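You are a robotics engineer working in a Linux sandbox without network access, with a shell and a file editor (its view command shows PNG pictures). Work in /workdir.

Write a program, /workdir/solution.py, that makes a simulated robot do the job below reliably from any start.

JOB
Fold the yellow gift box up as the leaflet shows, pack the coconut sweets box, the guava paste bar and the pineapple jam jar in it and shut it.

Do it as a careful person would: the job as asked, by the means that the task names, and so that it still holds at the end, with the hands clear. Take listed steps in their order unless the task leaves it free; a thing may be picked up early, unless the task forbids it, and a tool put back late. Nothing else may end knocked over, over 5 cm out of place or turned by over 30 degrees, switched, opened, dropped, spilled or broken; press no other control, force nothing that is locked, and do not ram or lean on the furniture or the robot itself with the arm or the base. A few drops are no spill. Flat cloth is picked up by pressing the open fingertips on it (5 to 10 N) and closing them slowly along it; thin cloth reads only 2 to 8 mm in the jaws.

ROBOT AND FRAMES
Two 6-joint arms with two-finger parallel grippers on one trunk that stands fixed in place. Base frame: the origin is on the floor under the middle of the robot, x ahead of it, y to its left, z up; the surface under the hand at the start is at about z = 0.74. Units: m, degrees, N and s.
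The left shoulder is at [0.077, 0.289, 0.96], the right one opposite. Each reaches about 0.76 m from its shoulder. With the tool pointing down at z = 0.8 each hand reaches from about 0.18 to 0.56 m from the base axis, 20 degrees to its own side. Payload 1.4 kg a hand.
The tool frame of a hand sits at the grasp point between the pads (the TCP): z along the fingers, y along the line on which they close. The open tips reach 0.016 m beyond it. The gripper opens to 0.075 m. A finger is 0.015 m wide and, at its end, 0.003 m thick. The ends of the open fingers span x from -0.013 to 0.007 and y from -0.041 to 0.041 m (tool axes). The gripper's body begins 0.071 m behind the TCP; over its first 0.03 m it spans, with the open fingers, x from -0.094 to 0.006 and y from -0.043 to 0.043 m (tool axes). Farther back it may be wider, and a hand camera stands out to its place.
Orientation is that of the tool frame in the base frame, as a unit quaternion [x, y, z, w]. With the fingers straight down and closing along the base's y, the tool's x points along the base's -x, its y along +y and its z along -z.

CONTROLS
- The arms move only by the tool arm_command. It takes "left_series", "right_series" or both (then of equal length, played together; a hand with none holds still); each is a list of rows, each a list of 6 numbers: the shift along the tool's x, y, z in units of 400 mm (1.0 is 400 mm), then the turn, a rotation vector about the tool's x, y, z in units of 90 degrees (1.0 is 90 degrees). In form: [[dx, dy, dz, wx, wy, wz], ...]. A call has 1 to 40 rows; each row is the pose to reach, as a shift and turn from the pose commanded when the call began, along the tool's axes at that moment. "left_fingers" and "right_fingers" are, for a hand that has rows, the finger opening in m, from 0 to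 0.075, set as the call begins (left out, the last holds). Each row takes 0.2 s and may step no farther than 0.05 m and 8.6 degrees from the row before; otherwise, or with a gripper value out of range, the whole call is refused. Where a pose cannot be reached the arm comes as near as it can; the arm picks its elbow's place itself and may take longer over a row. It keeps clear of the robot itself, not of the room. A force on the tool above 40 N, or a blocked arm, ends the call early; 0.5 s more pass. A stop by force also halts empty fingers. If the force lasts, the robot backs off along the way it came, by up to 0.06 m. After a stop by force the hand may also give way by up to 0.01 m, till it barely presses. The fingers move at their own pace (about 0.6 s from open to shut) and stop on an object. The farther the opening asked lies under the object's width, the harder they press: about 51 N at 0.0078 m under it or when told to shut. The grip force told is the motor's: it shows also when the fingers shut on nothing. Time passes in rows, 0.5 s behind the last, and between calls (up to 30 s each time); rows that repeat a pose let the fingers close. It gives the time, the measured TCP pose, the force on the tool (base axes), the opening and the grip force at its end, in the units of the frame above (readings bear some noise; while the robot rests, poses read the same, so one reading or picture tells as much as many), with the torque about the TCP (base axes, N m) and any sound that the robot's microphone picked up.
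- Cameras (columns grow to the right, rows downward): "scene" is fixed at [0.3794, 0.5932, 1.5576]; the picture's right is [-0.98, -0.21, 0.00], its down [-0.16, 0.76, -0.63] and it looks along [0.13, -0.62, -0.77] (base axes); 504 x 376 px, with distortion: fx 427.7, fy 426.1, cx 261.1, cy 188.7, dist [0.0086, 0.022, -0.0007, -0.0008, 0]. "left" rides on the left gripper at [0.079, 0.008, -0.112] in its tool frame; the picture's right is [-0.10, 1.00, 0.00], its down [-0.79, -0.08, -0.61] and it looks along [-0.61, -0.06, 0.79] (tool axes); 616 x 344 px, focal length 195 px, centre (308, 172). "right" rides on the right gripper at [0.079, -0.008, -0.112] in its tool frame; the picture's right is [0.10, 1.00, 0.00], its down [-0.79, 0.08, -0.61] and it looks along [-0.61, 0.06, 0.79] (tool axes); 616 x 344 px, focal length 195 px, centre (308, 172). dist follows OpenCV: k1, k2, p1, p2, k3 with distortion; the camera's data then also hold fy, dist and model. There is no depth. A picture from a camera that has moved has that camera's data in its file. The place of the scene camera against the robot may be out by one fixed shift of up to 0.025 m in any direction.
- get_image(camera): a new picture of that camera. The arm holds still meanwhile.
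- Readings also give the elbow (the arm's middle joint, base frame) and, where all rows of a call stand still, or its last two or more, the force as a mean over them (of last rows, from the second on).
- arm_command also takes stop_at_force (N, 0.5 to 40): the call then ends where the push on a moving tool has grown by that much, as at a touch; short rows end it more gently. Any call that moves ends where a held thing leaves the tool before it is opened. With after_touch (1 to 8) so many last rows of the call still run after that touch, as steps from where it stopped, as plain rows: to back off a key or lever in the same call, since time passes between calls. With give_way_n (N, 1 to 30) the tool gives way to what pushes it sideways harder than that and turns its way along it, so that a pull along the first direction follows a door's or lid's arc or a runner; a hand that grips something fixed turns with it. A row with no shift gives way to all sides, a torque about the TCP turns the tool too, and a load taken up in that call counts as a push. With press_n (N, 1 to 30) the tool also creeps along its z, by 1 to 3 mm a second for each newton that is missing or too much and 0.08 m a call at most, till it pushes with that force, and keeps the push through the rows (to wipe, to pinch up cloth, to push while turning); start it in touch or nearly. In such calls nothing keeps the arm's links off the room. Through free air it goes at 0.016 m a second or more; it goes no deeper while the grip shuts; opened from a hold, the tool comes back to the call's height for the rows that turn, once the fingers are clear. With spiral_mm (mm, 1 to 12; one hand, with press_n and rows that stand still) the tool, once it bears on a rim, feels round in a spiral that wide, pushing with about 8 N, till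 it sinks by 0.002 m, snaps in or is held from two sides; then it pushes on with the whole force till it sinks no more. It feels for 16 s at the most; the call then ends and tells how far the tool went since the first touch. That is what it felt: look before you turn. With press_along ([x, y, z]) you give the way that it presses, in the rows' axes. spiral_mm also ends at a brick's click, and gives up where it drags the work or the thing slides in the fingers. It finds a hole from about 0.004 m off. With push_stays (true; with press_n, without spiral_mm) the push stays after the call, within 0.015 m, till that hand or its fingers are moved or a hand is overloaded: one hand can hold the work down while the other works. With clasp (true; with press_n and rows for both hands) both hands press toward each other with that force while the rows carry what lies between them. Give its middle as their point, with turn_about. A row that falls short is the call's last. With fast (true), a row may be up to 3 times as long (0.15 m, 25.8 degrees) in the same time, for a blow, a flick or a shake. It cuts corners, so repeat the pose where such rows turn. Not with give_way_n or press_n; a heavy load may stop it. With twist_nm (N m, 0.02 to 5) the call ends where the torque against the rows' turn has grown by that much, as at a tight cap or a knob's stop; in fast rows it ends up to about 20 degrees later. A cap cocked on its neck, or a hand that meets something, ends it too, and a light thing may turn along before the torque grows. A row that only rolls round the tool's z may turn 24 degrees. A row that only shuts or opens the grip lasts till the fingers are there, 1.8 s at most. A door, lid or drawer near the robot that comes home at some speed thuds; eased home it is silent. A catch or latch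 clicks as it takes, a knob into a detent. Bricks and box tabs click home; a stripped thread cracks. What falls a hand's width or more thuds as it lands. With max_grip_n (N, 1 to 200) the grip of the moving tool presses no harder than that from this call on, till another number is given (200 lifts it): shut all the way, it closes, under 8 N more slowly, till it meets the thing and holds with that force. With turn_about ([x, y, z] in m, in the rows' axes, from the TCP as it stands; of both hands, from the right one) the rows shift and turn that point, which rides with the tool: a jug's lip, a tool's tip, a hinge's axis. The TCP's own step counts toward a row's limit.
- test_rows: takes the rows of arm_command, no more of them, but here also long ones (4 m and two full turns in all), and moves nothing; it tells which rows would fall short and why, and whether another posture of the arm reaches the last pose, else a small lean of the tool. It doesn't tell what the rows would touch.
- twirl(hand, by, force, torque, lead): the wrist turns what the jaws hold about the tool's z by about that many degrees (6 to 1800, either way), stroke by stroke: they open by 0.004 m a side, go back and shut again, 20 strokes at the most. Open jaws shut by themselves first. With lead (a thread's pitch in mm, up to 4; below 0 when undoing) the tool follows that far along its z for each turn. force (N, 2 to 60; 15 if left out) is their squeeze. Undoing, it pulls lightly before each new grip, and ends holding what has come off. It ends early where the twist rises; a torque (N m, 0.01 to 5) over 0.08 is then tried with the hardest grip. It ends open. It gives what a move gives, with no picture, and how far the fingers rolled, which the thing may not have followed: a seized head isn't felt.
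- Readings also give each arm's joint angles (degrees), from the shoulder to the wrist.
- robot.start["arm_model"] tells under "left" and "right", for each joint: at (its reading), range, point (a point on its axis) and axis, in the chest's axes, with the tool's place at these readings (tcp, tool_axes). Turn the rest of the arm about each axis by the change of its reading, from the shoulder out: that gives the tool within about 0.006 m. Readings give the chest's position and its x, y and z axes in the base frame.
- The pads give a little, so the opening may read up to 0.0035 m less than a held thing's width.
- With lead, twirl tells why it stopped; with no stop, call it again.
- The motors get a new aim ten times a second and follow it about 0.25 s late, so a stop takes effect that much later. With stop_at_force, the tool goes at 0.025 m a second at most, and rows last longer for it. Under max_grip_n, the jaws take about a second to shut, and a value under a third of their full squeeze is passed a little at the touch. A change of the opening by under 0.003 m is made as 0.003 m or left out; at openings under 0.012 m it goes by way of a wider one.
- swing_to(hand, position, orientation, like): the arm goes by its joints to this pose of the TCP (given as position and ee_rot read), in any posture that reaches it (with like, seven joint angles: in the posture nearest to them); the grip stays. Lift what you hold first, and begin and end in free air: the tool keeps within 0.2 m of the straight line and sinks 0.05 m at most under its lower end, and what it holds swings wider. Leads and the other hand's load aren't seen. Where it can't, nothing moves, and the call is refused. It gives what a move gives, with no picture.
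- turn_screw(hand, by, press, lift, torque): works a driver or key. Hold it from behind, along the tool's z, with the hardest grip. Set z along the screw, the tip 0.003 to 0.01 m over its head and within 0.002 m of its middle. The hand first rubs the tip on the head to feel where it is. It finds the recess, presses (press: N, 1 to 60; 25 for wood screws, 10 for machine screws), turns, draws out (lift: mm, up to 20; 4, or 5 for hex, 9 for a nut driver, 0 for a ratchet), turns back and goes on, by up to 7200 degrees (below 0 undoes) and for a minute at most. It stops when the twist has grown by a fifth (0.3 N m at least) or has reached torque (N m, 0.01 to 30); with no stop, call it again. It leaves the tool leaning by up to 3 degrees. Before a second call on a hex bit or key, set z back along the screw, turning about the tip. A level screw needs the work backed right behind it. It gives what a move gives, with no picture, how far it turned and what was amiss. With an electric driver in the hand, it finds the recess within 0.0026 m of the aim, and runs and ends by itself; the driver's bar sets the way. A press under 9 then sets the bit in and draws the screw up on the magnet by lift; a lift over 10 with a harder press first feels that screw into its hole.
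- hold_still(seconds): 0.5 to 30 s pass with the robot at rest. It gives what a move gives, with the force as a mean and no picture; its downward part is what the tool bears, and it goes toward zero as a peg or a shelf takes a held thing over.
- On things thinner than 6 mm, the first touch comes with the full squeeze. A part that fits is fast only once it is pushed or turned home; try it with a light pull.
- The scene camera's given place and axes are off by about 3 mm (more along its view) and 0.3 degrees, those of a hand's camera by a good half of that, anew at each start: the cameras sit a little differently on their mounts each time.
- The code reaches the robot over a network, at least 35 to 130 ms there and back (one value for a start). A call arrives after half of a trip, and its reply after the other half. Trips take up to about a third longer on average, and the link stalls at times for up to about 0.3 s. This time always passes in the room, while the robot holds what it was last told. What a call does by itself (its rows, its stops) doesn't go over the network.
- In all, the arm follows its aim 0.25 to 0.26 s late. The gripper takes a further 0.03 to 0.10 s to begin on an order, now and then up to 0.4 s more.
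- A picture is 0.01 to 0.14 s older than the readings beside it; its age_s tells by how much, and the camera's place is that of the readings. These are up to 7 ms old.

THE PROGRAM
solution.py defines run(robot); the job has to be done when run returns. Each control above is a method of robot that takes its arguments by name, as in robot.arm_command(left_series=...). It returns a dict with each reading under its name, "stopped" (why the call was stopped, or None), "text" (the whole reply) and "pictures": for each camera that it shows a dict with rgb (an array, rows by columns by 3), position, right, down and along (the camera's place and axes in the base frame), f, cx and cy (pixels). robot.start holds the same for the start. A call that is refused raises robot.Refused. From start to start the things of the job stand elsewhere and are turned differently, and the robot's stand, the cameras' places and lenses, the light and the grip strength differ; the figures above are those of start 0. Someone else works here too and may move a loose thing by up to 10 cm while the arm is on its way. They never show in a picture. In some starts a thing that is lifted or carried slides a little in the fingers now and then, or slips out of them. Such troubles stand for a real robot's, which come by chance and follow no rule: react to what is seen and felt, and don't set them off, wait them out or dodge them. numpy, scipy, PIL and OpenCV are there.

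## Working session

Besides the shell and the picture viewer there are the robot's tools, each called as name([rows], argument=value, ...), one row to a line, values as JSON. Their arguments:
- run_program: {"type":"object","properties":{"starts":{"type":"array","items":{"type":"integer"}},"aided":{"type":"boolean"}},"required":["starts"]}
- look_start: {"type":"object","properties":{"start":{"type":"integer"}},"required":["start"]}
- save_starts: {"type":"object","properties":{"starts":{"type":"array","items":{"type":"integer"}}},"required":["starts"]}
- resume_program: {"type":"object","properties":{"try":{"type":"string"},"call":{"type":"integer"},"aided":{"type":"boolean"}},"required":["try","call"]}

Start 0 reads:
t: 0.0
left_position: [0.312, 0.1146, 0.9526]
left_ee_rot: [0.004, 1.0, -0.006, 0.0]
left_wrist_force: [-0.2, 0.3, -0.5]
left_ft_torque: [-0.01, -0.01, -0.01]
left_gripper_width: 0.075
left_grip_force: 0.0
left_joint angles: [31.9, 16.8, 0.0, 91.5, 71.3, 89.4, 31.3]
left_elbow: [0.1419, 0.249, 1.2131]
right_position: [0.3541, -0.1711, 0.9524]
right_ee_rot: [-0.004, 1.0, 0.007, 0.001]
right_wrist_force: [0.2, -0.5, 0.4]
right_ft_torque: [0.02, -0.01, 0.02]
right_gripper_width: 0.075
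right_grip_force: 0.0
right_joint angles: [20.6, 19.6, 0.0, 87.8, 72.2, 89.3, 20.2]
right_elbow: [0.162, -0.2619, 1.2089]
chest position: [0.0002, -0.0001, 0.96]
chest axes: [[1.0, 0.0, 0.0], [0.0, 1.0, 0.0], [0.0, 0.0, 1.0]]
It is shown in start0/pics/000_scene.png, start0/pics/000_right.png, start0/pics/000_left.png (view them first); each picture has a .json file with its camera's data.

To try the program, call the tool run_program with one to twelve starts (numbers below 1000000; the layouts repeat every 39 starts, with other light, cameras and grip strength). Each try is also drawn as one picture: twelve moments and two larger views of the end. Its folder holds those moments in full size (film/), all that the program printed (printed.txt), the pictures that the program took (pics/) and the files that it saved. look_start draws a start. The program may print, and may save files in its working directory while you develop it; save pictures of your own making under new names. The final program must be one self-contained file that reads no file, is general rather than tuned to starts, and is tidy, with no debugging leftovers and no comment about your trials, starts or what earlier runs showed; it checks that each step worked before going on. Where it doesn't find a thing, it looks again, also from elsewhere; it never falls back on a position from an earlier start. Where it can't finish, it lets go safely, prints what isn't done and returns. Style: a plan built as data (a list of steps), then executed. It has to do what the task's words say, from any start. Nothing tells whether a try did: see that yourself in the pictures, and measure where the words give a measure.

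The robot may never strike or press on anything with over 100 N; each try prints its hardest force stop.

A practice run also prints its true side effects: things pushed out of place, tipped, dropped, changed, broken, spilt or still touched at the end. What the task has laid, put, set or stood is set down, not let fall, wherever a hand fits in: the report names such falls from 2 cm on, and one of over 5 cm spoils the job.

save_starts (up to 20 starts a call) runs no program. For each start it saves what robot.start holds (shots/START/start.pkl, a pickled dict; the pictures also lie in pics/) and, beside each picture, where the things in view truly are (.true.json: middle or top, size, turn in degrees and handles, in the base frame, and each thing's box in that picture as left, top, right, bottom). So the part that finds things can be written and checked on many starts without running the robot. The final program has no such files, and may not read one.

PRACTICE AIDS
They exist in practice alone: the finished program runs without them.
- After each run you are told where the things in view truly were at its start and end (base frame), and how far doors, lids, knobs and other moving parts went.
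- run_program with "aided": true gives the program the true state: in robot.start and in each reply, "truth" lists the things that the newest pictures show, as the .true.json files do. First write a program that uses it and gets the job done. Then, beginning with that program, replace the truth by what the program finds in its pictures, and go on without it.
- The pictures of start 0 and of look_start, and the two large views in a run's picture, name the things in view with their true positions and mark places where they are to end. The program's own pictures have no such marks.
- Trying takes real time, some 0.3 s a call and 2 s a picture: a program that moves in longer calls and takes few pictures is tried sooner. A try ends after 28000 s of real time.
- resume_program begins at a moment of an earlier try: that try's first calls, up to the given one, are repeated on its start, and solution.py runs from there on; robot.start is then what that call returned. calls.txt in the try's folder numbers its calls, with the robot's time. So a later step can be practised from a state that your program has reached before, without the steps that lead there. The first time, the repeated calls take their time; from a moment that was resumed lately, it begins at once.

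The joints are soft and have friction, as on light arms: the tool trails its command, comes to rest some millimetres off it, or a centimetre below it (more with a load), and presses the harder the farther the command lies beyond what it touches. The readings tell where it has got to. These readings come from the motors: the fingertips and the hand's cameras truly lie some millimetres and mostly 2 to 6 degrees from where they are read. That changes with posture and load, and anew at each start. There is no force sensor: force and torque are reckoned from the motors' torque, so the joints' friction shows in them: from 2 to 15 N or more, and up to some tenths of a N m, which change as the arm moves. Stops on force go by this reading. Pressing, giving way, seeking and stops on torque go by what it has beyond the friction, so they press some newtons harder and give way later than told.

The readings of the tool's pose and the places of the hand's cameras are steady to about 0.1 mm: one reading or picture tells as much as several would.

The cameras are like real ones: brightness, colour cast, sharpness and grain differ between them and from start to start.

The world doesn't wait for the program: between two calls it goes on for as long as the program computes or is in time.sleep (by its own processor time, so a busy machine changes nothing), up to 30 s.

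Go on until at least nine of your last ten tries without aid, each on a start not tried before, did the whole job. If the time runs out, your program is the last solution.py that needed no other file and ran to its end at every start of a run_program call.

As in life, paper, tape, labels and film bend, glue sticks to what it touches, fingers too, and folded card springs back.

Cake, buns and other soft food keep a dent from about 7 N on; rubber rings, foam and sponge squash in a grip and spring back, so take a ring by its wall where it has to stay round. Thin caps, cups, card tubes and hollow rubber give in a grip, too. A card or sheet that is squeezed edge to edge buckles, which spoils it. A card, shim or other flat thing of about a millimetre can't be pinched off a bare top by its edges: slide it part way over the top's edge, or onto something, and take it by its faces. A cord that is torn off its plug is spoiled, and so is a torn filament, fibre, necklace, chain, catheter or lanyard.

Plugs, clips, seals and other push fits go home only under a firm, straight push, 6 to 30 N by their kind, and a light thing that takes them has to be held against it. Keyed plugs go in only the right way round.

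```bash
cd /workdir; ls -laR . | head -50; cat start0/pics/*.json; nproc; free -g; python3 -c "import numpy, scipy, cv2, PIL; print(numpy.__version__, scipy.__version__, cv2.__version__, PIL.__version__)"; python3 --version
```

```text
.:
total 16
drwxr-xr-x  4 agent agent 4096 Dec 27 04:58 .
drwxr-xr-x 22 root  root  4096 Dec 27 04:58 ..
drwxr-xr-x  2 agent agent 4096 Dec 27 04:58 pics
drwxr-xr-x  3 agent agent 4096 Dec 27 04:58 start0

./pics:
total 8
drwxr-xr-x 2 agent agent 4096 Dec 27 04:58 .
drwxr-xr-x 4 agent agent 4096 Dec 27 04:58 ..

./start0:
total 12
drwxr-xr-x 3 agent agent 4096 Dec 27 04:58 .
drwxr-xr-x 4 agent agent 4096 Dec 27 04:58 ..
drwxr-xr-x 2 agent agent 4096 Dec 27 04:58 pics

./start0/pics:
total 856
drwxr-xr-x 2 agent agent   4096 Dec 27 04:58 .
drwxr-xr-x 3 agent agent   4096 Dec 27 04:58 ..
-rw-r--r-- 1 agent agent    198 Jan  1  1970 000_left.json
-rw-r--r-- 1 agent agent 285679 Jan  1  1970 000_left.png
-rw-r--r-- 1 agent agent    197 Jan  1  1970 000_right.json
-rw-r--r-- 1 agent agent 269106 Jan  1  1970 000_right.png
-rw-r--r-- 1 agent agent    276 Jan  1  1970 000_scene.json
-rw-r--r-- 1 agent agent 298207 Jan  1  1970 000_scene.png
{"position": [0.2329, 0.1231, 1.0646], "right": [0.1066, 0.9943, -0.0104], "down": [0.7851, -0.0777, 0.6144], "along": [0.61, -0.0736, -0.7889], "f": 195.1, "cx": 308.0, "cy": 172.0, "age_s": 0.031}{"position": [0.275, -0.1818, 1.0641], "right": [-0.1039, 0.9945, 0.0155], "down": [0.785, 0.0723, 0.6153], "along": [0.6108, 0.0762, -0.7882], "f": 195.1, "cx": 308.0, "cy": 172.0, "age_s": 0.025}{"position": [0.3794, 0.5932, 1.5576], "right": [-0.9782, -0.2078, 0.0], "down": [-0.1609, 0.7575, -0.6328], "along": [0.1315, -0.619, -0.7743], "f": 427.7, "cx": 261.1, "cy": 188.7, "fy": 426.1, "dist": [0.0086, 0.022, -0.0007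, -0.0008, 0], "model": "radial", "age_s": 0.082}2
               total        used        free      shared  buff/cache   available
Mem:               3           0           3           0           0           3
Swap:              0           0           0
2.3.5 1.16.1 4.12.0 12.3.0
Python 3.13.15
```

View /workdir/start0/pics/000_scene.png

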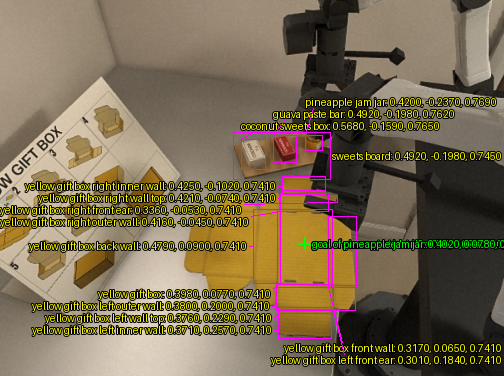

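View /workdir/start0/pics/000_left.png

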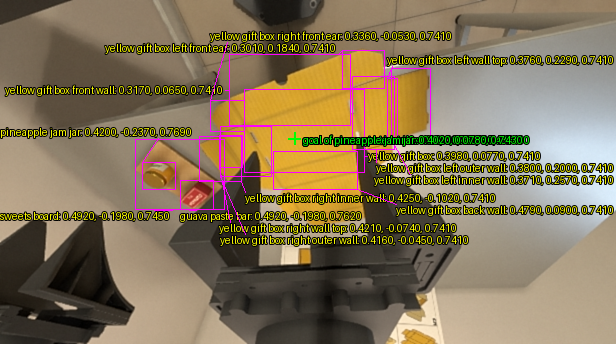

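View /workdir/start0/pics/000_right.png

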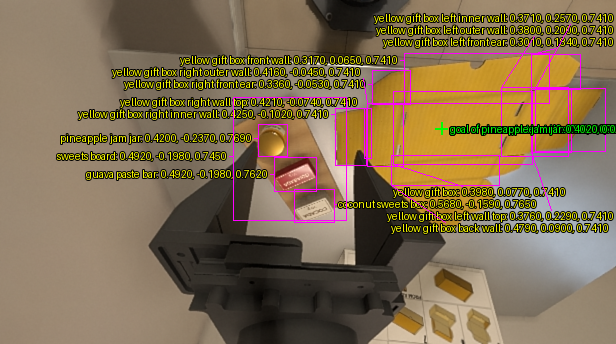

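save_starts(starts=[0,1,2,3,4,5,6,7,8,9,10,11,12,13,14,15,16,17,18,19])

```text
shots/0: start.pkl, pics/000_scene.true.json, pics/000_right.true.json, pics/000_left.true.json
shots/1: start.pkl, pics/000_scene.true.json, pics/000_right.true.json, pics/000_left.true.json
shots/2: start.pkl, pics/000_scene.true.json, pics/000_right.true.json, pics/000_left.true.json
shots/3: start.pkl, pics/000_scene.true.json, pics/000_right.true.json, pics/000_left.true.json
shots/4: start.pkl, pics/000_scene.true.json, pics/000_right.true.json, pics/000_left.true.json
shots/5: start.pkl, pics/000_scene.true.json, pics/000_right.true.json, pics/000_left.true.json
shots/6: start.pkl, pics/000_scene.true.json, pics/000_right.true.json, pics/000_left.true.json
shots/7: start.pkl, pics/000_scene.true.json, pics/000_right.true.json, pics/000_left.true.json
shots/8: start.pkl, pics/000_scene.true.json, pics/000_right.true.json, pics/000_left.true.json
shots/9: start.pkl, pics/000_scene.true.json, pics/000_right.true.json, pics/000_left.true.json
shots/10: start.pkl, pics/000_scene.true.json, pics/000_right.true.json, pics/000_left.true.json
shots/11: start.pkl, pics/000_scene.true.json, pics/000_right.true.json, pics/000_left.true.json
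shots/12: start.pkl, pics/000_scene.true.json, pics/000_right.true.json, pics/000_left.true.json
shots/13: start.pkl, pics/000_scene.true.json, pics/000_right.true.json, pics/000_left.true.json
shots/14: start.pkl, pics/000_scene.true.json, pics/000_right.true.json, pics/000_left.true.json
shots/15: start.pkl, pics/000_scene.true.json, pics/000_right.true.json, pics/000_left.true.json
shots/16: start.pkl, pics/000_scene.true.json, pics/000_right.true.json, pics/000_left.true.json
shots/17: start.pkl, pics/000_scene.true.json, pics/000_right.true.json, pics/000_left.true.json
shots/18: start.pkl, pics/000_scene.true.json, pics/000_right.true.json, pics/000_left.true.json
shots/19: start.pkl, pics/000_scene.true.json, pics/000_right.true.json, pics/000_left.true.json
```

save_starts(starts=[20,21,22,23,24,25,26,27,28,29,30,31,32,33,34,35,36,37,38])

```text
shots/20: start.pkl, pics/000_scene.true.json, pics/000_right.true.json, pics/000_left.true.json
shots/21: start.pkl, pics/000_scene.true.json, pics/000_right.true.json, pics/000_left.true.json
shots/22: start.pkl, pics/000_scene.true.json, pics/000_right.true.json, pics/000_left.true.json
shots/23: start.pkl, pics/000_scene.true.json, pics/000_right.true.json, pics/000_left.true.json
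shots/24: start.pkl, pics/000_scene.true.json, pics/000_right.true.json, pics/000_left.true.json
shots/25: start.pkl, pics/000_scene.true.json, pics/000_right.true.json, pics/000_left.true.json
shots/26: start.pkl, pics/000_scene.true.json, pics/000_right.true.json, pics/000_left.true.json
shots/27: start.pkl, pics/000_scene.true.json, pics/000_right.true.json, pics/000_left.true.json
shots/28: start.pkl, pics/000_scene.true.json, pics/000_right.true.json, pics/000_left.true.json
shots/29: start.pkl, pics/000_scene.true.json, pics/000_right.true.json, pics/000_left.true.json
shots/30: start.pkl, pics/000_scene.true.json, pics/000_right.true.json, pics/000_left.true.json
shots/31: start.pkl, pics/000_scene.true.json, pics/000_right.true.json, pics/000_left.true.json
shots/32: start.pkl, pics/000_scene.true.json, pics/000_right.true.json, pics/000_left.true.json
shots/33: start.pkl, pics/000_scene.true.json, pics/000_right.true.json, pics/000_left.true.json
shots/34: start.pkl, pics/000_scene.true.json, pics/000_right.true.json, pics/000_left.true.json
shots/35: start.pkl, pics/000_scene.true.json, pics/000_right.true.json, pics/000_left.true.json
shots/36: start.pkl, pics/000_scene.true.json, pics/000_right.true.json, pics/000_left.true.json
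shots/37: start.pkl, pics/000_scene.true.json, pics/000_right.true.json, pics/000_left.true.json
shots/38: start.pkl, pics/000_scene.true.json, pics/000_right.true.json, pics/000_left.true.json
```

```bash
cd /workdir; ls shots/0 shots/0/pics; cat shots/0/pics/000_scene.true.json; echo; python3 -c "
import pickle
d=pickle.load(open('shots/0/start.pkl','rb'))
for k,v in d.items():
    if k=='pictures':
        for c,p in v.items():
            print(c,{kk:(vv if kk!='rgb' else vv.shape) for kk,vv in p.items()})
    else: print(k,repr(v))
"
```

```text
shots/0:
pics
start.pkl

shots/0/pics:
000_left.json
000_left.png
000_left.true.json
000_right.json
000_right.png
000_right.true.json
000_scene.json
000_scene.png
000_scene.true.json
{"time_s": 0.0, "things": [{"name": "yellow gift box", "centre": [0.398, 0.077, 0.741], "size": [0.196, 0.113, 0.003], "yaw": -82.0, "tilt": 0, "foot_top_z": [0.74, 0.743], "box": [277, 209, 332, 287]}, {"name": "coconut sweets box", "centre": [0.568, -0.159, 0.765], "size": [0.072, 0.042, 0.03], "yaw": -59.0, "tilt": 0, "foot_top_z": [0.75, 0.78], "box": [241, 139, 265, 169]}, {"name": "yellow gift box inside", "top": [0.402, 0.078, 0.743], "size": [0.152, 0.086], "yaw": -82.0}, {"name": "guava paste bar", "centre": [0.492, -0.198, 0.762], "size": [0.072, 0.036, 0.024], "yaw": -59.0, "tilt": 0, "foot_top_z": [0.75, 0.774], "box": [273, 135, 296, 162]}, {"name": "pineapple jam jar", "centre": [0.42, -0.237, 0.769], "size": [0.043, 0.043, 0.039], "yaw": -62.0, "tilt": 0, "foot_top_z": [0.75, 0.789], "box": [305, 135, 322, 150]}, {"name": "yellow gift box front wall", "centre": [0.317, 0.065, 0.741], "moves": "turns", "axis": [-0.15, 0.99, 0.0], "pivot": [0.342, 0.069, 0.741], "now": -0.0, "shut_open": [90.0, 0.0], "box": [328, 216, 356, 287]},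 {"name": "yellow gift box left front ear", "centre": [0.301, 0.184, 0.741], "handles": [[0.302, 0.204, 0.741]], "moves": "turns", "axis": [0.99, 0.15, 0.0], "pivot": [0.302, 0.159, 0.741], "now": -0.0, "shut_open": [90.0, 0.0], "box": [333, 285, 355, 310]}, {"name": "yellow gift box right inner wall", "centre": [0.425, -0.102, 0.741], "handles": [[0.427, -0.119, 0.741]], "moves": "turns", "axis": [-0.99, -0.15, 0.0], "pivot": [0.421, -0.077, 0.741], "now": 0.0, "shut_open": [90.0, 0.0], "box": [282, 176, 325, 193]}, {"name": "yellow gift box left outer wall", "centre": [0.38, 0.2, 0.741], "moves": "turns", "axis": [0.99, 0.15, 0.0], "pivot": [0.384, 0.175, 0.741], "now": 0.0, "shut_open": [90.0, 0.0], "box": [276, 284, 333, 310]}, {"name": "yellow gift box right wall top", "centre": [0.421, -0.074, 0.741], "moves": "turns", "axis": [-0.99, -0.15, 0.0], "pivot": [0.42, -0.07, 0.741], "now": 0.0, "shut_open": [90.0, 0.0], "box": [282, 190, 325, 194]}, {"name": "yellow gift box right front ear", "centre": [0.336, -0.053, 0.741], "handles": [[0.343, -0.072, 0.741]], "moves": "turns", "axis": [-0.99, -0.15, 0.0], "pivot": [0.33, -0.029, 0.741], "now": -0.0, "shut_open": [90.0, 0.0], "box": [328, 195, 337, 202]}, {"name": "sweets board", "centre": [0.492, -0.198, 0.745], "size": [0.12, 0.25, 0.01], "yaw": -62.0, "tilt": 0, "foot_top_z": [0.74, 0.75], "box": [233, 132, 330, 179]}, {"name": "yellow gift box left wall top", "centre": [0.376, 0.229, 0.741], "moves": "turns", "axis": [0.99, 0.15, 0.0], "pivot": [0.376, 0.225, 0.741], "now": 0.0, "shut_open": [90.0, 0.0], "box": [278, 307, 331, 313]}, {"name": "yellow gift box right outer wall", "centre": [0.416, -0.045, 0.741], "moves": "turns", "axis": [-0.99, -0.15, 0.0], "pivot": [0.413, -0.02, 0.741], "now": -0.0, "shut_open":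 [90.0, 0.0], "box": [280, 193, 328, 211]}, {"name": "yellow gift box left inner wall", "centre": [0.371, 0.257, 0.741], "handles": [[0.369, 0.274, 0.741]], "moves": "turns", "axis": [0.99, 0.15, 0.0], "pivot": [0.375, 0.232, 0.741], "now": 0.0, "shut_open": [90.0, 0.0], "box": [278, 309, 331, 338]}, {"name": "yellow gift box back wall", "centre": [0.479, 0.09, 0.741], "moves": "turns", "axis": [0.15, -0.99, 0.0], "pivot": [0.454, 0.086, 0.741], "now": -0.0, "shut_open": [90.0, 0.0], "box": [253, 209, 280, 283]}]}
stopped None
text 't: 0.0\nleft_position: [0.312, 0.1146, 0.9526]\nleft_ee_rot: [0.004, 1.0, -0.006, 0.0]\nleft_wrist_force: [-0.2, 0.3, -0.5]\nleft_ft_torque: [-0.01, -0.01, -0.01]\nleft_gripper_width: 0.075\nleft_grip_force: 0.0\nleft_joint angles: [31.9, 16.8, 0.0, 91.5, 71.3, 89.4, 31.3]\nleft_elbow: [0.1419, 0.249, 1.2131]\nright_position: [0.3541, -0.1711, 0.9524]\nright_ee_rot: [-0.004, 1.0, 0.007, 0.001]\nright_wrist_force: [0.2, -0.5, 0.4]\nright_ft_torque: [0.02, -0.01, 0.02]\nright_gripper_width: 0.075\nright_grip_force: 0.0\nright_joint angles: [20.6, 19.6, 0.0, 87.8, 72.2, 89.3, 20.2]\nright_elbow: [0.162, -0.2619, 1.2089]\nchest position: [0.0002, -0.0001, 0.96]\nchest axes: [[1.0, 0.0, 0.0], [0.0, 1.0, 0.0], [0.0, 0.0, 1.0]]'
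t 0.0
left_position [0.312, 0.1146, 0.9526]
left_ee_rot [0.004, 1.0, -0.006, 0.0]
left_wrist_force [-0.2, 0.3, -0.5]
left_ft_torque [-0.01, -0.01, -0.01]
left_gripper_width 0.075
left_grip_force 0.0
left_joint angles [31.9, 16.8, 0.0, 91.5, 71.3, 89.4, 31.3]
left_elbow [0.1419, 0.249, 1.2131]
right_position [0.3541, -0.1711, 0.9524]
right_ee_rot [-0.004, 1.0, 0.007, 0.001]
right_wrist_force [0.2, -0.5, 0.4]
right_ft_torque [0.02, -0.01, 0.02]
right_gripper_width 0.075
right_grip_force 0.0
right_joint angles [20.6, 19.6, 0.0, 87.8, 72.2, 89.3, 20.2]
right_elbow [0.162, -0.2619, 1.2089]
chest position [0.0002, -0.0001, 0.96]
chest axes [[1.0, 0.0, 0.0], [0.0, 1.0, 0.0], [0.0, 0.0, 1.0]]
scene {'position': array([0.3794, 0.5932, 1.5576]), 'right': array([-0.9782, -0.2078,  0.    ]), 'down': array([-0.1609,  0.7575, -0.6328]), 'along': array([ 0.1315, -0.619 , -0.7743]), 'f': 427.7, 'cx': 261.1, 'cy': 188.7, 'fy': 426.1, 'dist': array([ 0.0086,  0.022 , -0.0007, -0.0008,  0.    ]), 'model': 'radial', 'age_s': 0.082, 'rgb': (376, 504, 3)}
right {'position': array([ 0.275 , -0.1818,  1.0641]), 'right': array([-0.1039,  0.9945,  0.0155]), 'down': array([0.785 , 0.0723, 0.6153]), 'along': array([ 0.6108,  0.0762, -0.7882]), 'f': 195.1, 'cx': 308.0, 'cy': 172.0, 'age_s': 0.025, 'rgb': (344, 616, 3)}
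left {'position': array([0.2329, 0.1231, 1.0646]), 'right': array([ 0.1066,  0.9943, -0.0104]), 'down': array([ 0.7851, -0.0777,  0.6144]), 'along': array([ 0.61  , -0.0736, -0.7889]), 'f': 195.1, 'cx': 308.0, 'cy': 172.0, 'age_s': 0.031, 'rgb': (344, 616, 3)}
arm_model {'left': {'at': [31.86, 16.82, 0.0, 91.47, 71.32, 89.42, 31.33], 'range': [[-148.0, 173.0], [-88.0, 118.0], [0.0, 0.0], [2.0, 175.0], [-88.0, 88.0], [2.0, 178.0], [-118.0, 118.0]], 'point': [[0.06, 0.3, -0.0409], [0.077, 0.2894, 0.0], [0.077, 0.2894, 0.0], [0.1419, 0.2491, 0.2527], [0.3554, 0.1163, 0.2328], [0.3894, 0.0952, 0.1591], [0.3559, 0.1157, 0.1235]], 'axis': [[0.0, 0.0, -1.0], [0.5279, 0.8493, 0.0], [0.0, 0.0, 0.0], [0.5279, 0.8493, 0.0], [0.5279, 0.8493, 0.0], [0.8493, -0.5279, 0.0069], [-0.0006, 0.0123, 0.9999]], 'slides': [False, False, False, False, False, False, False], 'tcp': [0.312, 0.1145, -0.0075], 'tool_axes': [[-1.0, 0.0094, -0.0007], [0.0094, 0.9999, -0.0123], [0.0006, -0.0123, -0.9999]]}, 'right': {'at': [20.56, 19.61, 0.0, 87.78, 72.24, 89.26, 20.18], 'range': [[-148.0, 173.0], [-88.0, 118.0], [0.0, 0.0], [2.0, 175.0], [-88.0, 88.0], [2.0, 178.0], [-118.0, 118.0]], 'point': [[0.06, -0.3, -0.0409], [0.0787, -0.293, 0.0], [0.0787, -0.293, 0.0], [0.1617, -0.2618, 0.2487], [0.3974, -0.1734, 0.2327], [0.4348, -0.1594, 0.159], [0.3979, -0.1728, 0.1234]], 'axis': [[0.0, 0.0, 1.0], [-0.3511, 0.9363, 0.0], [0.0, 0.0, 0.0], [-0.3511, 0.9363, 0.0], [-0.3511, 0.9363, 0.0], [-0.9363, -0.3511, -0.0065], [0.0015, 0.0144, -0.9999]], 'slides': [False, False, False, False, False, False, False], 'tcp': [0.3541, -0.1712, -0.0076], 'tool_axes': [[-1.0, -0.0065, -0.0016], [-0.0066, 0.9999, 0.0143], [0.0015, 0.0144, -0.9999]]}}
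```

```bash
cd /workdir; mkdir -p v; python3 -c "
from PIL import Image
im=Image.open('shots/0/pics/000_scene.png').resize((1512,1128),Image.LANCZOS); im.save('v/s0.png')
W=Image.new('RGB',(504*4,376*3))
for i in range(12):
    W.paste(Image.open(f'shots/{i+1}/pics/000_scene.png'),((i%4)*504,(i//4)*376))
W.save('v/m1.png')
"
python3 - <<'E'
import json
for s in range(39):
    T={}
    for c in ['scene','left','right']:
        for t in json.load(open(f'/workdir/shots/{s}/pics/000_{c}.true.json'))['things']:
            T[t['name']]=t
    o=f'{s}: '
    for n in ['yellow gift box','sweets board','coconut sweets box','guava paste bar','pineapple jam jar']:
        t=T.get(n)
        if t: o+=f"{n[:5]} {t['centre']} {t['size']} {t['yaw']} | "
    print(o)
    if s==0: print(list(T))
E
```

```text
0: yello [0.398, 0.077, 0.741] [0.196, 0.113, 0.003] -82.0 | sweet [0.492, -0.198, 0.745] [0.12, 0.25, 0.01] -62.0 | cocon [0.568, -0.159, 0.765] [0.072, 0.042, 0.03] -59.0 | guava [0.492, -0.198, 0.762] [0.072, 0.036, 0.024] -59.0 | pinea [0.42, -0.237, 0.769] [0.043, 0.043, 0.039] -62.0 | 
['yellow gift box', 'coconut sweets box', 'yellow gift box inside', 'guava paste bar', 'pineapple jam jar', 'yellow gift box front wall', 'yellow gift box left front ear', 'yellow gift box right inner wall', 'yellow gift box left outer wall', 'yellow gift box right wall top', 'yellow gift box right front ear', 'sweets board', 'yellow gift box left wall top', 'yellow gift box right outer wall', 'yellow gift box left inner wall', 'yellow gift box back wall']
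1: yello [0.451, 0.134, 0.741] [0.196, 0.113, 0.003] -63.0 | sweet [0.519, -0.22, 0.745] [0.12, 0.25, 0.01] -72.0 | cocon [0.6, -0.193, 0.765] [0.072, 0.042, 0.03] -69.0 | guava [0.519, -0.22, 0.762] [0.072, 0.036, 0.024] -69.0 | pinea [0.441, -0.245, 0.769] [0.043, 0.043, 0.039] -72.0 | 
2: yello [0.481, 0.136, 0.741] [0.196, 0.113, 0.003] -51.0 | sweet [0.481, -0.194, 0.745] [0.12, 0.25, 0.01] -66.0 | cocon [0.559, -0.159, 0.765] [0.072, 0.042, 0.03] -63.0 | guava [0.481, -0.194, 0.762] [0.072, 0.036, 0.024] -63.0 | pinea [0.407, -0.228, 0.769] [0.043, 0.043, 0.039] -66.0 | 
3: yello [0.44, 0.102, 0.741] [0.196, 0.113, 0.003] -97.0 | sweet [0.515, -0.196, 0.745] [0.12, 0.25, 0.01] -89.0 | cocon [0.6, -0.194, 0.765] [0.072, 0.042, 0.03] -86.0 | guava [0.515, -0.196, 0.762] [0.072, 0.036, 0.024] -86.0 | pinea [0.433, -0.198, 0.769] [0.043, 0.043, 0.039] -89.0 | 
4: yello [0.494, 0.11, 0.741] [0.196, 0.113, 0.003] -69.0 | sweet [0.533, -0.227, 0.745] [0.12, 0.25, 0.01] -105.0 | cocon [0.615, -0.249, 0.765] [0.072, 0.042, 0.03] -102.0 | guava [0.533, -0.227, 0.762] [0.072, 0.036, 0.024] -102.0 | pinea [0.453, -0.206, 0.769] [0.043, 0.043, 0.039] -105.0 | 
5: yello [0.481, 0.155, 0.741] [0.196, 0.113, 0.003] -67.0 | sweet [0.483, -0.215, 0.745] [0.12, 0.25, 0.01] -77.0 | cocon [0.566, -0.196, 0.765] [0.072, 0.042, 0.03] -74.0 | guava [0.483, -0.215, 0.762] [0.072, 0.036, 0.024] -74.0 | pinea [0.403, -0.234, 0.769] [0.043, 0.043, 0.039] -77.0 | 
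6: yello [0.48, 0.069, 0.741] [0.196, 0.113, 0.003] -105.0 | sweet [0.483, -0.228, 0.745] [0.12, 0.25, 0.01] -80.0 | cocon [0.566, -0.212, 0.765] [0.072, 0.042, 0.03] -77.0 | guava [0.483, -0.228, 0.762] [0.072, 0.036, 0.024] -77.0 | pinea [0.402, -0.243, 0.769] [0.043, 0.043, 0.039] -80.0 | 
7: yello [0.481, 0.098, 0.741] [0.196, 0.113, 0.003] -84.0 | sweet [0.505, -0.188, 0.745] [0.12, 0.25, 0.01] -89.0 | cocon [0.59, -0.188, 0.765] [0.072, 0.042, 0.03] -86.0 | guava [0.505, -0.188, 0.762] [0.072, 0.036, 0.024] -86.0 | pinea [0.423, -0.189, 0.769] [0.043, 0.043, 0.039] -89.0 | 
8: yello [0.459, 0.046, 0.741] [0.196, 0.113, 0.003] -62.0 | sweet [0.481, -0.229, 0.745] [0.12, 0.25, 0.01] -105.0 | cocon [0.563, -0.251, 0.765] [0.072, 0.042, 0.03] -102.0 | guava [0.481, -0.229, 0.762] [0.072, 0.036, 0.024] -102.0 | pinea [0.402, -0.207, 0.769] [0.043, 0.043, 0.039] -105.0 | 
9: yello [0.483, 0.131, 0.741] [0.196, 0.113, 0.003] -88.0 | sweet [0.502, -0.211, 0.745] [0.12, 0.25, 0.01] -71.0 | cocon [0.582, -0.184, 0.765] [0.072, 0.042, 0.03] -68.0 | guava [0.502, -0.211, 0.762] [0.072, 0.036, 0.024] -68.0 | pinea [0.424, -0.237, 0.769] [0.043, 0.043, 0.039] -71.0 | 
10: yello [0.411, 0.068, 0.741] [0.196, 0.113, 0.003] -86.0 | cocon [0.607, -0.214, 0.765] [0.072, 0.042, 0.03] -85.0 | guava [0.522, -0.217, 0.762] [0.072, 0.036, 0.024] -85.0 | pinea [0.44, -0.219, 0.769] [0.043, 0.043, 0.039] -88.0 | 
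11: yello [0.458, 0.094, 0.741] [0.196, 0.113, 0.003] -80.0 | sweet [0.531, -0.19, 0.745] [0.12, 0.25, 0.01] -58.0 | cocon [0.603, -0.145, 0.765] [0.072, 0.042, 0.03] -55.0 | guava [0.531, -0.19, 0.762] [0.072, 0.036, 0.024] -55.0 | pinea [0.462, -0.234, 0.769] [0.043, 0.043, 0.039] -58.0 | 
12: yello [0.461, 0.097, 0.741] [0.196, 0.113, 0.003] -100.0 | sweet [0.5, -0.216, 0.745] [0.12, 0.25, 0.01] -90.0 | cocon [0.585, -0.217, 0.765] [0.072, 0.042, 0.03] -87.0 | guava [0.5, -0.216, 0.762] [0.072, 0.036, 0.024] -87.0 | pinea [0.418, -0.216, 0.769] [0.043, 0.043, 0.039] -90.0 | 
13: yello [0.427, 0.156, 0.741] [0.196, 0.113, 0.003] -65.0 | cocon [0.594, -0.186, 0.765] [0.072, 0.042, 0.03] -81.0 | guava [0.51, -0.194, 0.762] [0.072, 0.036, 0.024] -81.0 | pinea [0.428, -0.202, 0.769] [0.043, 0.043, 0.039] -84.0 | 
14: yello [0.486, 0.063, 0.741] [0.196, 0.113, 0.003] -61.0 | sweet [0.534, -0.227, 0.745] [0.12, 0.25, 0.01] -108.0 | cocon [0.615, -0.253, 0.765] [0.072, 0.042, 0.03] -105.0 | guava [0.534, -0.227, 0.762] [0.072, 0.036, 0.024] -105.0 | pinea [0.456, -0.202, 0.769] [0.043, 0.043, 0.039] -108.0 | 
15: yello [0.451, 0.163, 0.741] [0.196, 0.113, 0.003] -60.0 | sweet [0.494, -0.202, 0.745] [0.12, 0.25, 0.01] -101.0 | cocon [0.578, -0.219, 0.765] [0.072, 0.042, 0.03] -98.0 | guava [0.494, -0.202, 0.762] [0.072, 0.036, 0.024] -98.0 | pinea [0.414, -0.186, 0.769] [0.043, 0.043, 0.039] -101.0 | 
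16: yello [0.446, 0.136, 0.741] [0.196, 0.113, 0.003] -96.0 | sweet [0.531, -0.22, 0.745] [0.12, 0.25, 0.01] -59.0 | cocon [0.603, -0.176, 0.765] [0.072, 0.042, 0.03] -56.0 | guava [0.531, -0.22, 0.762] [0.072, 0.036, 0.024] -56.0 | pinea [0.461, -0.263, 0.769] [0.043, 0.043, 0.039] -59.0 | 
17: yello [0.416, 0.129, 0.741] [0.196, 0.113, 0.003] -75.0 | cocon [0.608, -0.208, 0.765] [0.072, 0.042, 0.03] -94.0 | guava [0.524, -0.198, 0.762] [0.072, 0.036, 0.024] -94.0 | pinea [0.442, -0.187, 0.769] [0.043, 0.043, 0.039] -97.0 | 
18: yello [0.401, 0.148, 0.741] [0.196, 0.113, 0.003] -86.0 | sweet [0.478, -0.218, 0.745] [0.12, 0.25, 0.01] -109.0 | cocon [0.559, -0.246, 0.765] [0.072, 0.042, 0.03] -106.0 | guava [0.478, -0.218, 0.762] [0.072, 0.036, 0.024] -106.0 | pinea [0.401, -0.191, 0.769] [0.043, 0.043, 0.039] -109.0 | 
19: yello [0.417, 0.146, 0.741] [0.196, 0.113, 0.003] -101.0 | sweet [0.526, -0.224, 0.745] [0.12, 0.25, 0.01] -112.0 | cocon [0.605, -0.256, 0.765] [0.072, 0.042, 0.03] -109.0 | guava [0.526, -0.224, 0.762] [0.072, 0.036, 0.024] -109.0 | pinea [0.45, -0.193, 0.769] [0.043, 0.043, 0.039] -112.0 | 
20: yello [0.426, 0.13, 0.741] [0.196, 0.113, 0.003] -88.0 | sweet [0.508, -0.228, 0.745] [0.12, 0.25, 0.01] -64.0 | cocon [0.584, -0.19, 0.765] [0.072, 0.042, 0.03] -61.0 | guava [0.508, -0.228, 0.762] [0.072, 0.036, 0.024] -61.0 | pinea [0.434, -0.264, 0.769] [0.043, 0.043, 0.039] -64.0 | 
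21: yello [0.421, 0.146, 0.741] [0.196, 0.113, 0.003] -74.0 | cocon [0.571, -0.232, 0.765] [0.072, 0.042, 0.03] -89.0 | guava [0.486, -0.229, 0.762] [0.072, 0.036, 0.024] -89.0 | pinea [0.404, -0.226, 0.769] [0.043, 0.043, 0.039] -92.0 | 
22: yello [0.48, 0.163, 0.741] [0.196, 0.113, 0.003] -60.0 | sweet [0.518, -0.225, 0.745] [0.12, 0.25, 0.01] -77.0 | cocon [0.601, -0.206, 0.765] [0.072, 0.042, 0.03] -74.0 | guava [0.518, -0.225, 0.762] [0.072, 0.036, 0.024] -74.0 | pinea [0.438, -0.244, 0.769] [0.043, 0.043, 0.039] -77.0 | 
23: yello [0.411, 0.146, 0.741] [0.196, 0.113, 0.003] -108.0 | sweet [0.503, -0.207, 0.745] [0.12, 0.25, 0.01] -96.0 | cocon [0.587, -0.215, 0.765] [0.072, 0.042, 0.03] -93.0 | guava [0.503, -0.207, 0.762] [0.072, 0.036, 0.024] -93.0 | pinea [0.421, -0.199, 0.769] [0.043, 0.043, 0.039] -96.0 | 
24: yello [0.474, 0.082, 0.741] [0.196, 0.113, 0.003] -70.0 | sweet [0.487, -0.218, 0.745] [0.12, 0.25, 0.01] -67.0 | cocon [0.565, -0.184, 0.765] [0.072, 0.042, 0.03] -64.0 | guava [0.487, -0.218, 0.762] [0.072, 0.036, 0.024] -64.0 | pinea [0.412, -0.25, 0.769] [0.043, 0.043, 0.039] -67.0 | 
25: yello [0.465, 0.149, 0.741] [0.196, 0.113, 0.003] -78.0 | cocon [0.609, -0.231, 0.765] [0.072, 0.042, 0.03] -102.0 | guava [0.527, -0.209, 0.762] [0.072, 0.036, 0.024] -102.0 | pinea [0.448, -0.188, 0.769] [0.043, 0.043, 0.039] -105.0 | 
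26: yello [0.446, 0.146, 0.741] [0.196, 0.113, 0.003] -67.0 | sweet [0.497, -0.192, 0.745] [0.12, 0.25, 0.01] -88.0 | cocon [0.582, -0.188, 0.765] [0.072, 0.042, 0.03] -85.0 | guava [0.497, -0.192, 0.762] [0.072, 0.036, 0.024] -85.0 | pinea [0.415, -0.195, 0.769] [0.043, 0.043, 0.039] -88.0 | 
27: yello [0.459, 0.102, 0.741] [0.196, 0.113, 0.003] -95.0 | sweet [0.524, -0.208, 0.745] [0.12, 0.25, 0.01] -61.0 | cocon [0.598, -0.167, 0.765] [0.072, 0.042, 0.03] -58.0 | guava [0.524, -0.208, 0.762] [0.072, 0.036, 0.024] -58.0 | pinea [0.452, -0.249, 0.769] [0.043, 0.043, 0.039] -61.0 | 
28: yello [0.48, 0.057, 0.741] [0.196, 0.113, 0.003] -84.0 | sweet [0.5, -0.223, 0.745] [0.12, 0.25, 0.01] -74.0 | cocon [0.581, -0.199, 0.765] [0.072, 0.042, 0.03] -71.0 | guava [0.5, -0.223, 0.762] [0.072, 0.036, 0.024] -71.0 | pinea [0.421, -0.246, 0.769] [0.043, 0.043, 0.039] -74.0 | 
29: yello [0.422, 0.139, 0.741] [0.196, 0.113, 0.003] -76.0 | sweet [0.496, -0.203, 0.745] [0.12, 0.25, 0.01] -96.0 | cocon [0.581, -0.213, 0.765] [0.072, 0.042, 0.03] -93.0 | guava [0.496, -0.203, 0.762] [0.072, 0.036, 0.024] -93.0 | pinea [0.415, -0.194, 0.769] [0.043, 0.043, 0.039] -96.0 | 
30: yello [0.417, 0.124, 0.741] [0.196, 0.113, 0.003] -114.0 | sweet [0.493, -0.21, 0.745] [0.12, 0.25, 0.01] -84.0 | cocon [0.578, -0.201, 0.765] [0.072, 0.042, 0.03] -81.0 | guava [0.493, -0.21, 0.762] [0.072, 0.036, 0.024] -81.0 | pinea [0.412, -0.218, 0.769] [0.043, 0.043, 0.039] -84.0 | 
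31: yello [0.488, 0.141, 0.741] [0.196, 0.113, 0.003] -80.0 | sweet [0.522, -0.208, 0.745] [0.12, 0.25, 0.01] -104.0 | cocon [0.605, -0.229, 0.765] [0.072, 0.042, 0.03] -101.0 | guava [0.522, -0.208, 0.762] [0.072, 0.036, 0.024] -101.0 | pinea [0.443, -0.188, 0.769] [0.043, 0.043, 0.039] -104.0 | 
32: yello [0.466, 0.116, 0.741] [0.196, 0.113, 0.003] -128.0 | sweet [0.515, -0.216, 0.745] [0.12, 0.25, 0.01] -71.0 | cocon [0.595, -0.189, 0.765] [0.072, 0.042, 0.03] -68.0 | guava [0.515, -0.216, 0.762] [0.072, 0.036, 0.024] -68.0 | pinea [0.437, -0.243, 0.769] [0.043, 0.043, 0.039] -71.0 | 
33: yello [0.466, 0.153, 0.741] [0.196, 0.113, 0.003] -91.0 | sweet [0.513, -0.216, 0.745] [0.12, 0.25, 0.01] -72.0 | cocon [0.594, -0.19, 0.765] [0.072, 0.042, 0.03] -69.0 | guava [0.513, -0.216, 0.762] [0.072, 0.036, 0.024] -69.0 | pinea [0.435, -0.241, 0.769] [0.043, 0.043, 0.039] -72.0 | 
34: yello [0.471, 0.139, 0.741] [0.196, 0.113, 0.003] -127.0 | sweet [0.522, -0.218, 0.745] [0.12, 0.25, 0.01] -93.0 | cocon [0.607, -0.223, 0.765] [0.072, 0.042, 0.03] -90.0 | guava [0.522, -0.218, 0.762] [0.072, 0.036, 0.024] -90.0 | pinea [0.44, -0.214, 0.769] [0.043, 0.043, 0.039] -93.0 | 
35: yello [0.493, 0.06, 0.741] [0.196, 0.113, 0.003] -72.0 | sweet [0.533, -0.222, 0.745] [0.12, 0.25, 0.01] -66.0 | cocon [0.61, -0.186, 0.765] [0.072, 0.042, 0.03] -63.0 | guava [0.533, -0.222, 0.762] [0.072, 0.036, 0.024] -63.0 | pinea [0.458, -0.255, 0.769] [0.043, 0.043, 0.039] -66.0 | 
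36: yello [0.432, 0.116, 0.741] [0.196, 0.113, 0.003] -123.0 | cocon [0.565, -0.255, 0.765] [0.072, 0.042, 0.03] -110.0 | guava [0.487, -0.221, 0.762] [0.072, 0.036, 0.024] -110.0 | pinea [0.412, -0.189, 0.769] [0.043, 0.043, 0.039] -113.0 | 
37: yello [0.433, 0.134, 0.741] [0.196, 0.113, 0.003] -111.0 | sweet [0.534, -0.229, 0.745] [0.12, 0.25, 0.01] -88.0 | cocon [0.619, -0.227, 0.765] [0.072, 0.042, 0.03] -85.0 | guava [0.534, -0.229, 0.762] [0.072, 0.036, 0.024] -85.0 | pinea [0.452, -0.232, 0.769] [0.043, 0.043, 0.039] -88.0 | 
38: yello [0.498, 0.159, 0.741] [0.196, 0.113, 0.003] -123.0 | sweet [0.51, -0.207, 0.745] [0.12, 0.25, 0.01] -76.0 | cocon [0.593, -0.187, 0.765] [0.072, 0.042, 0.03] -73.0 | guava [0.51, -0.207, 0.762] [0.072, 0.036, 0.024] -73.0 | pinea [0.43, -0.226, 0.769] [0.043, 0.043, 0.039] -76.0 | 
```

View /workdir/v/s0.png

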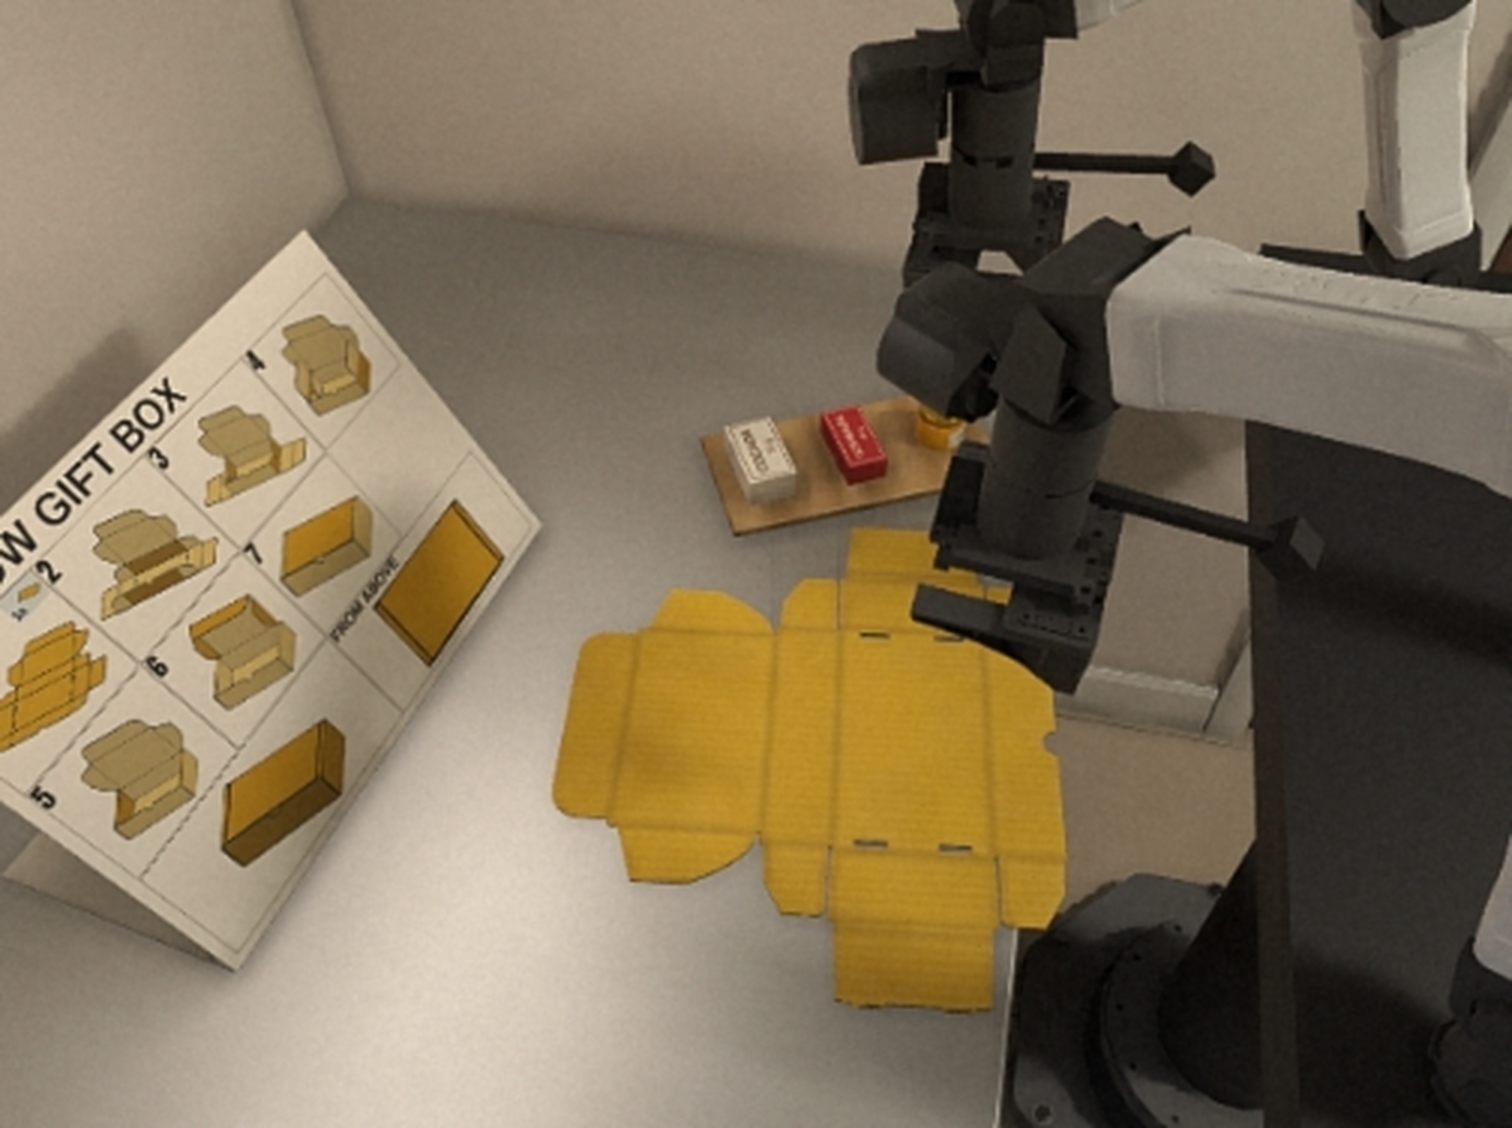

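View /workdir/v/m1.png

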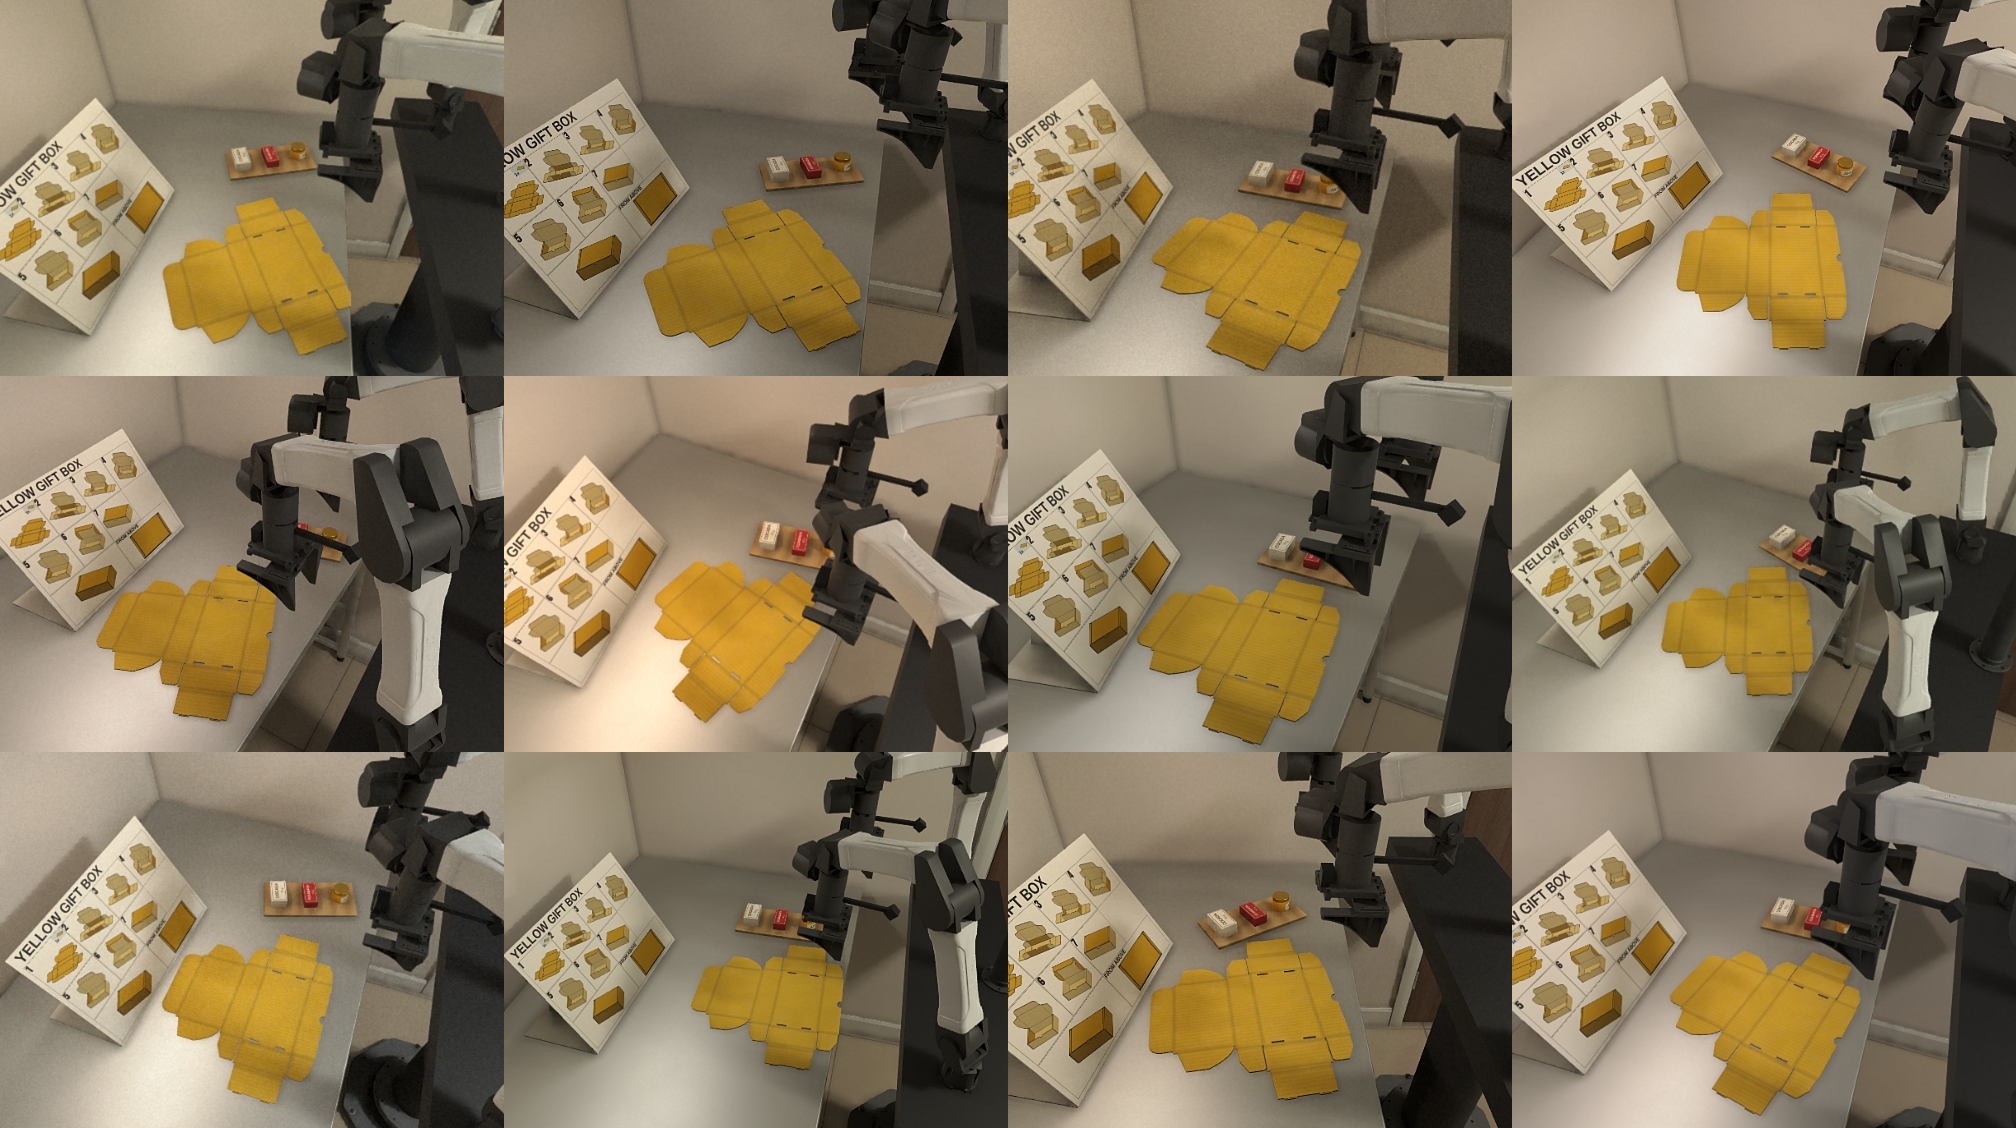

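```bash
cd /workdir; cat > solution.py <<'E'
import numpy as np, json, pickle
from scipy.spatial.transform import Rotation as Rot, Slerp

def run(robot):
    st = robot.start
    print(st.keys())
    print(json.dumps(st.get('truth')))
    cmd = {h: (np.array(st[h+'_position']), Rot.from_quat(st[h+'_ee_rot'])) for h in ('left','right')}
    def move(h, p, R, **kw):
        p0,R0 = cmd[h]
        d = R0.inv().apply(np.array(p)-p0); w=(R0.inv()*R).as_rotvec()
        n = int(max(np.linalg.norm(d)/0.03, np.degrees(np.linalg.norm(w))/7))+1
        rows=[list(d*(i/n)/0.4)+list(w*(i/n)/(np.pi/2)) for i in range(1,n+1)]
        r=robot.arm_command(**{h+'_series':rows},**kw)
        cmd[h]=(np.array(p),R)
        print('CMD',h,p,R.as_quat()); print(r['text']); print(list(r.keys()), list(r.get('pictures',{}).keys()))
        return r
    D=Rot.from_quat([0,1,0,0])
    move('right',[0.3,-0.35,0.95],D)
    move('left',[0.45,0.1,1.0],Rot.from_euler('y',-15,degrees=True)*D)
    r=robot.get_image(camera='left'); print(r['text']); print(json.dumps(r.get('truth')))
    move('left',[0.62,0.1,1.0],Rot.from_euler('y',-50,degrees=True)*D)
    r=robot.get_image(camera='left')
    move('left',[0.65,0.1,0.88],Rot.from_euler('y',-75,degrees=True)*D)
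    r=robot.get_image(camera='left')
    r=robot.get_image(camera='scene')
    move('left',[0.5,0.1,0.9],D)
    r=robot.get_image(camera='left'); print(json.dumps(r.get('truth')))
    move('left',[0.25,0.35,0.95],D)
    r=robot.get_image(camera='scene'); print(json.dumps(r.get('truth')))
E
```

```text
(no output)
```

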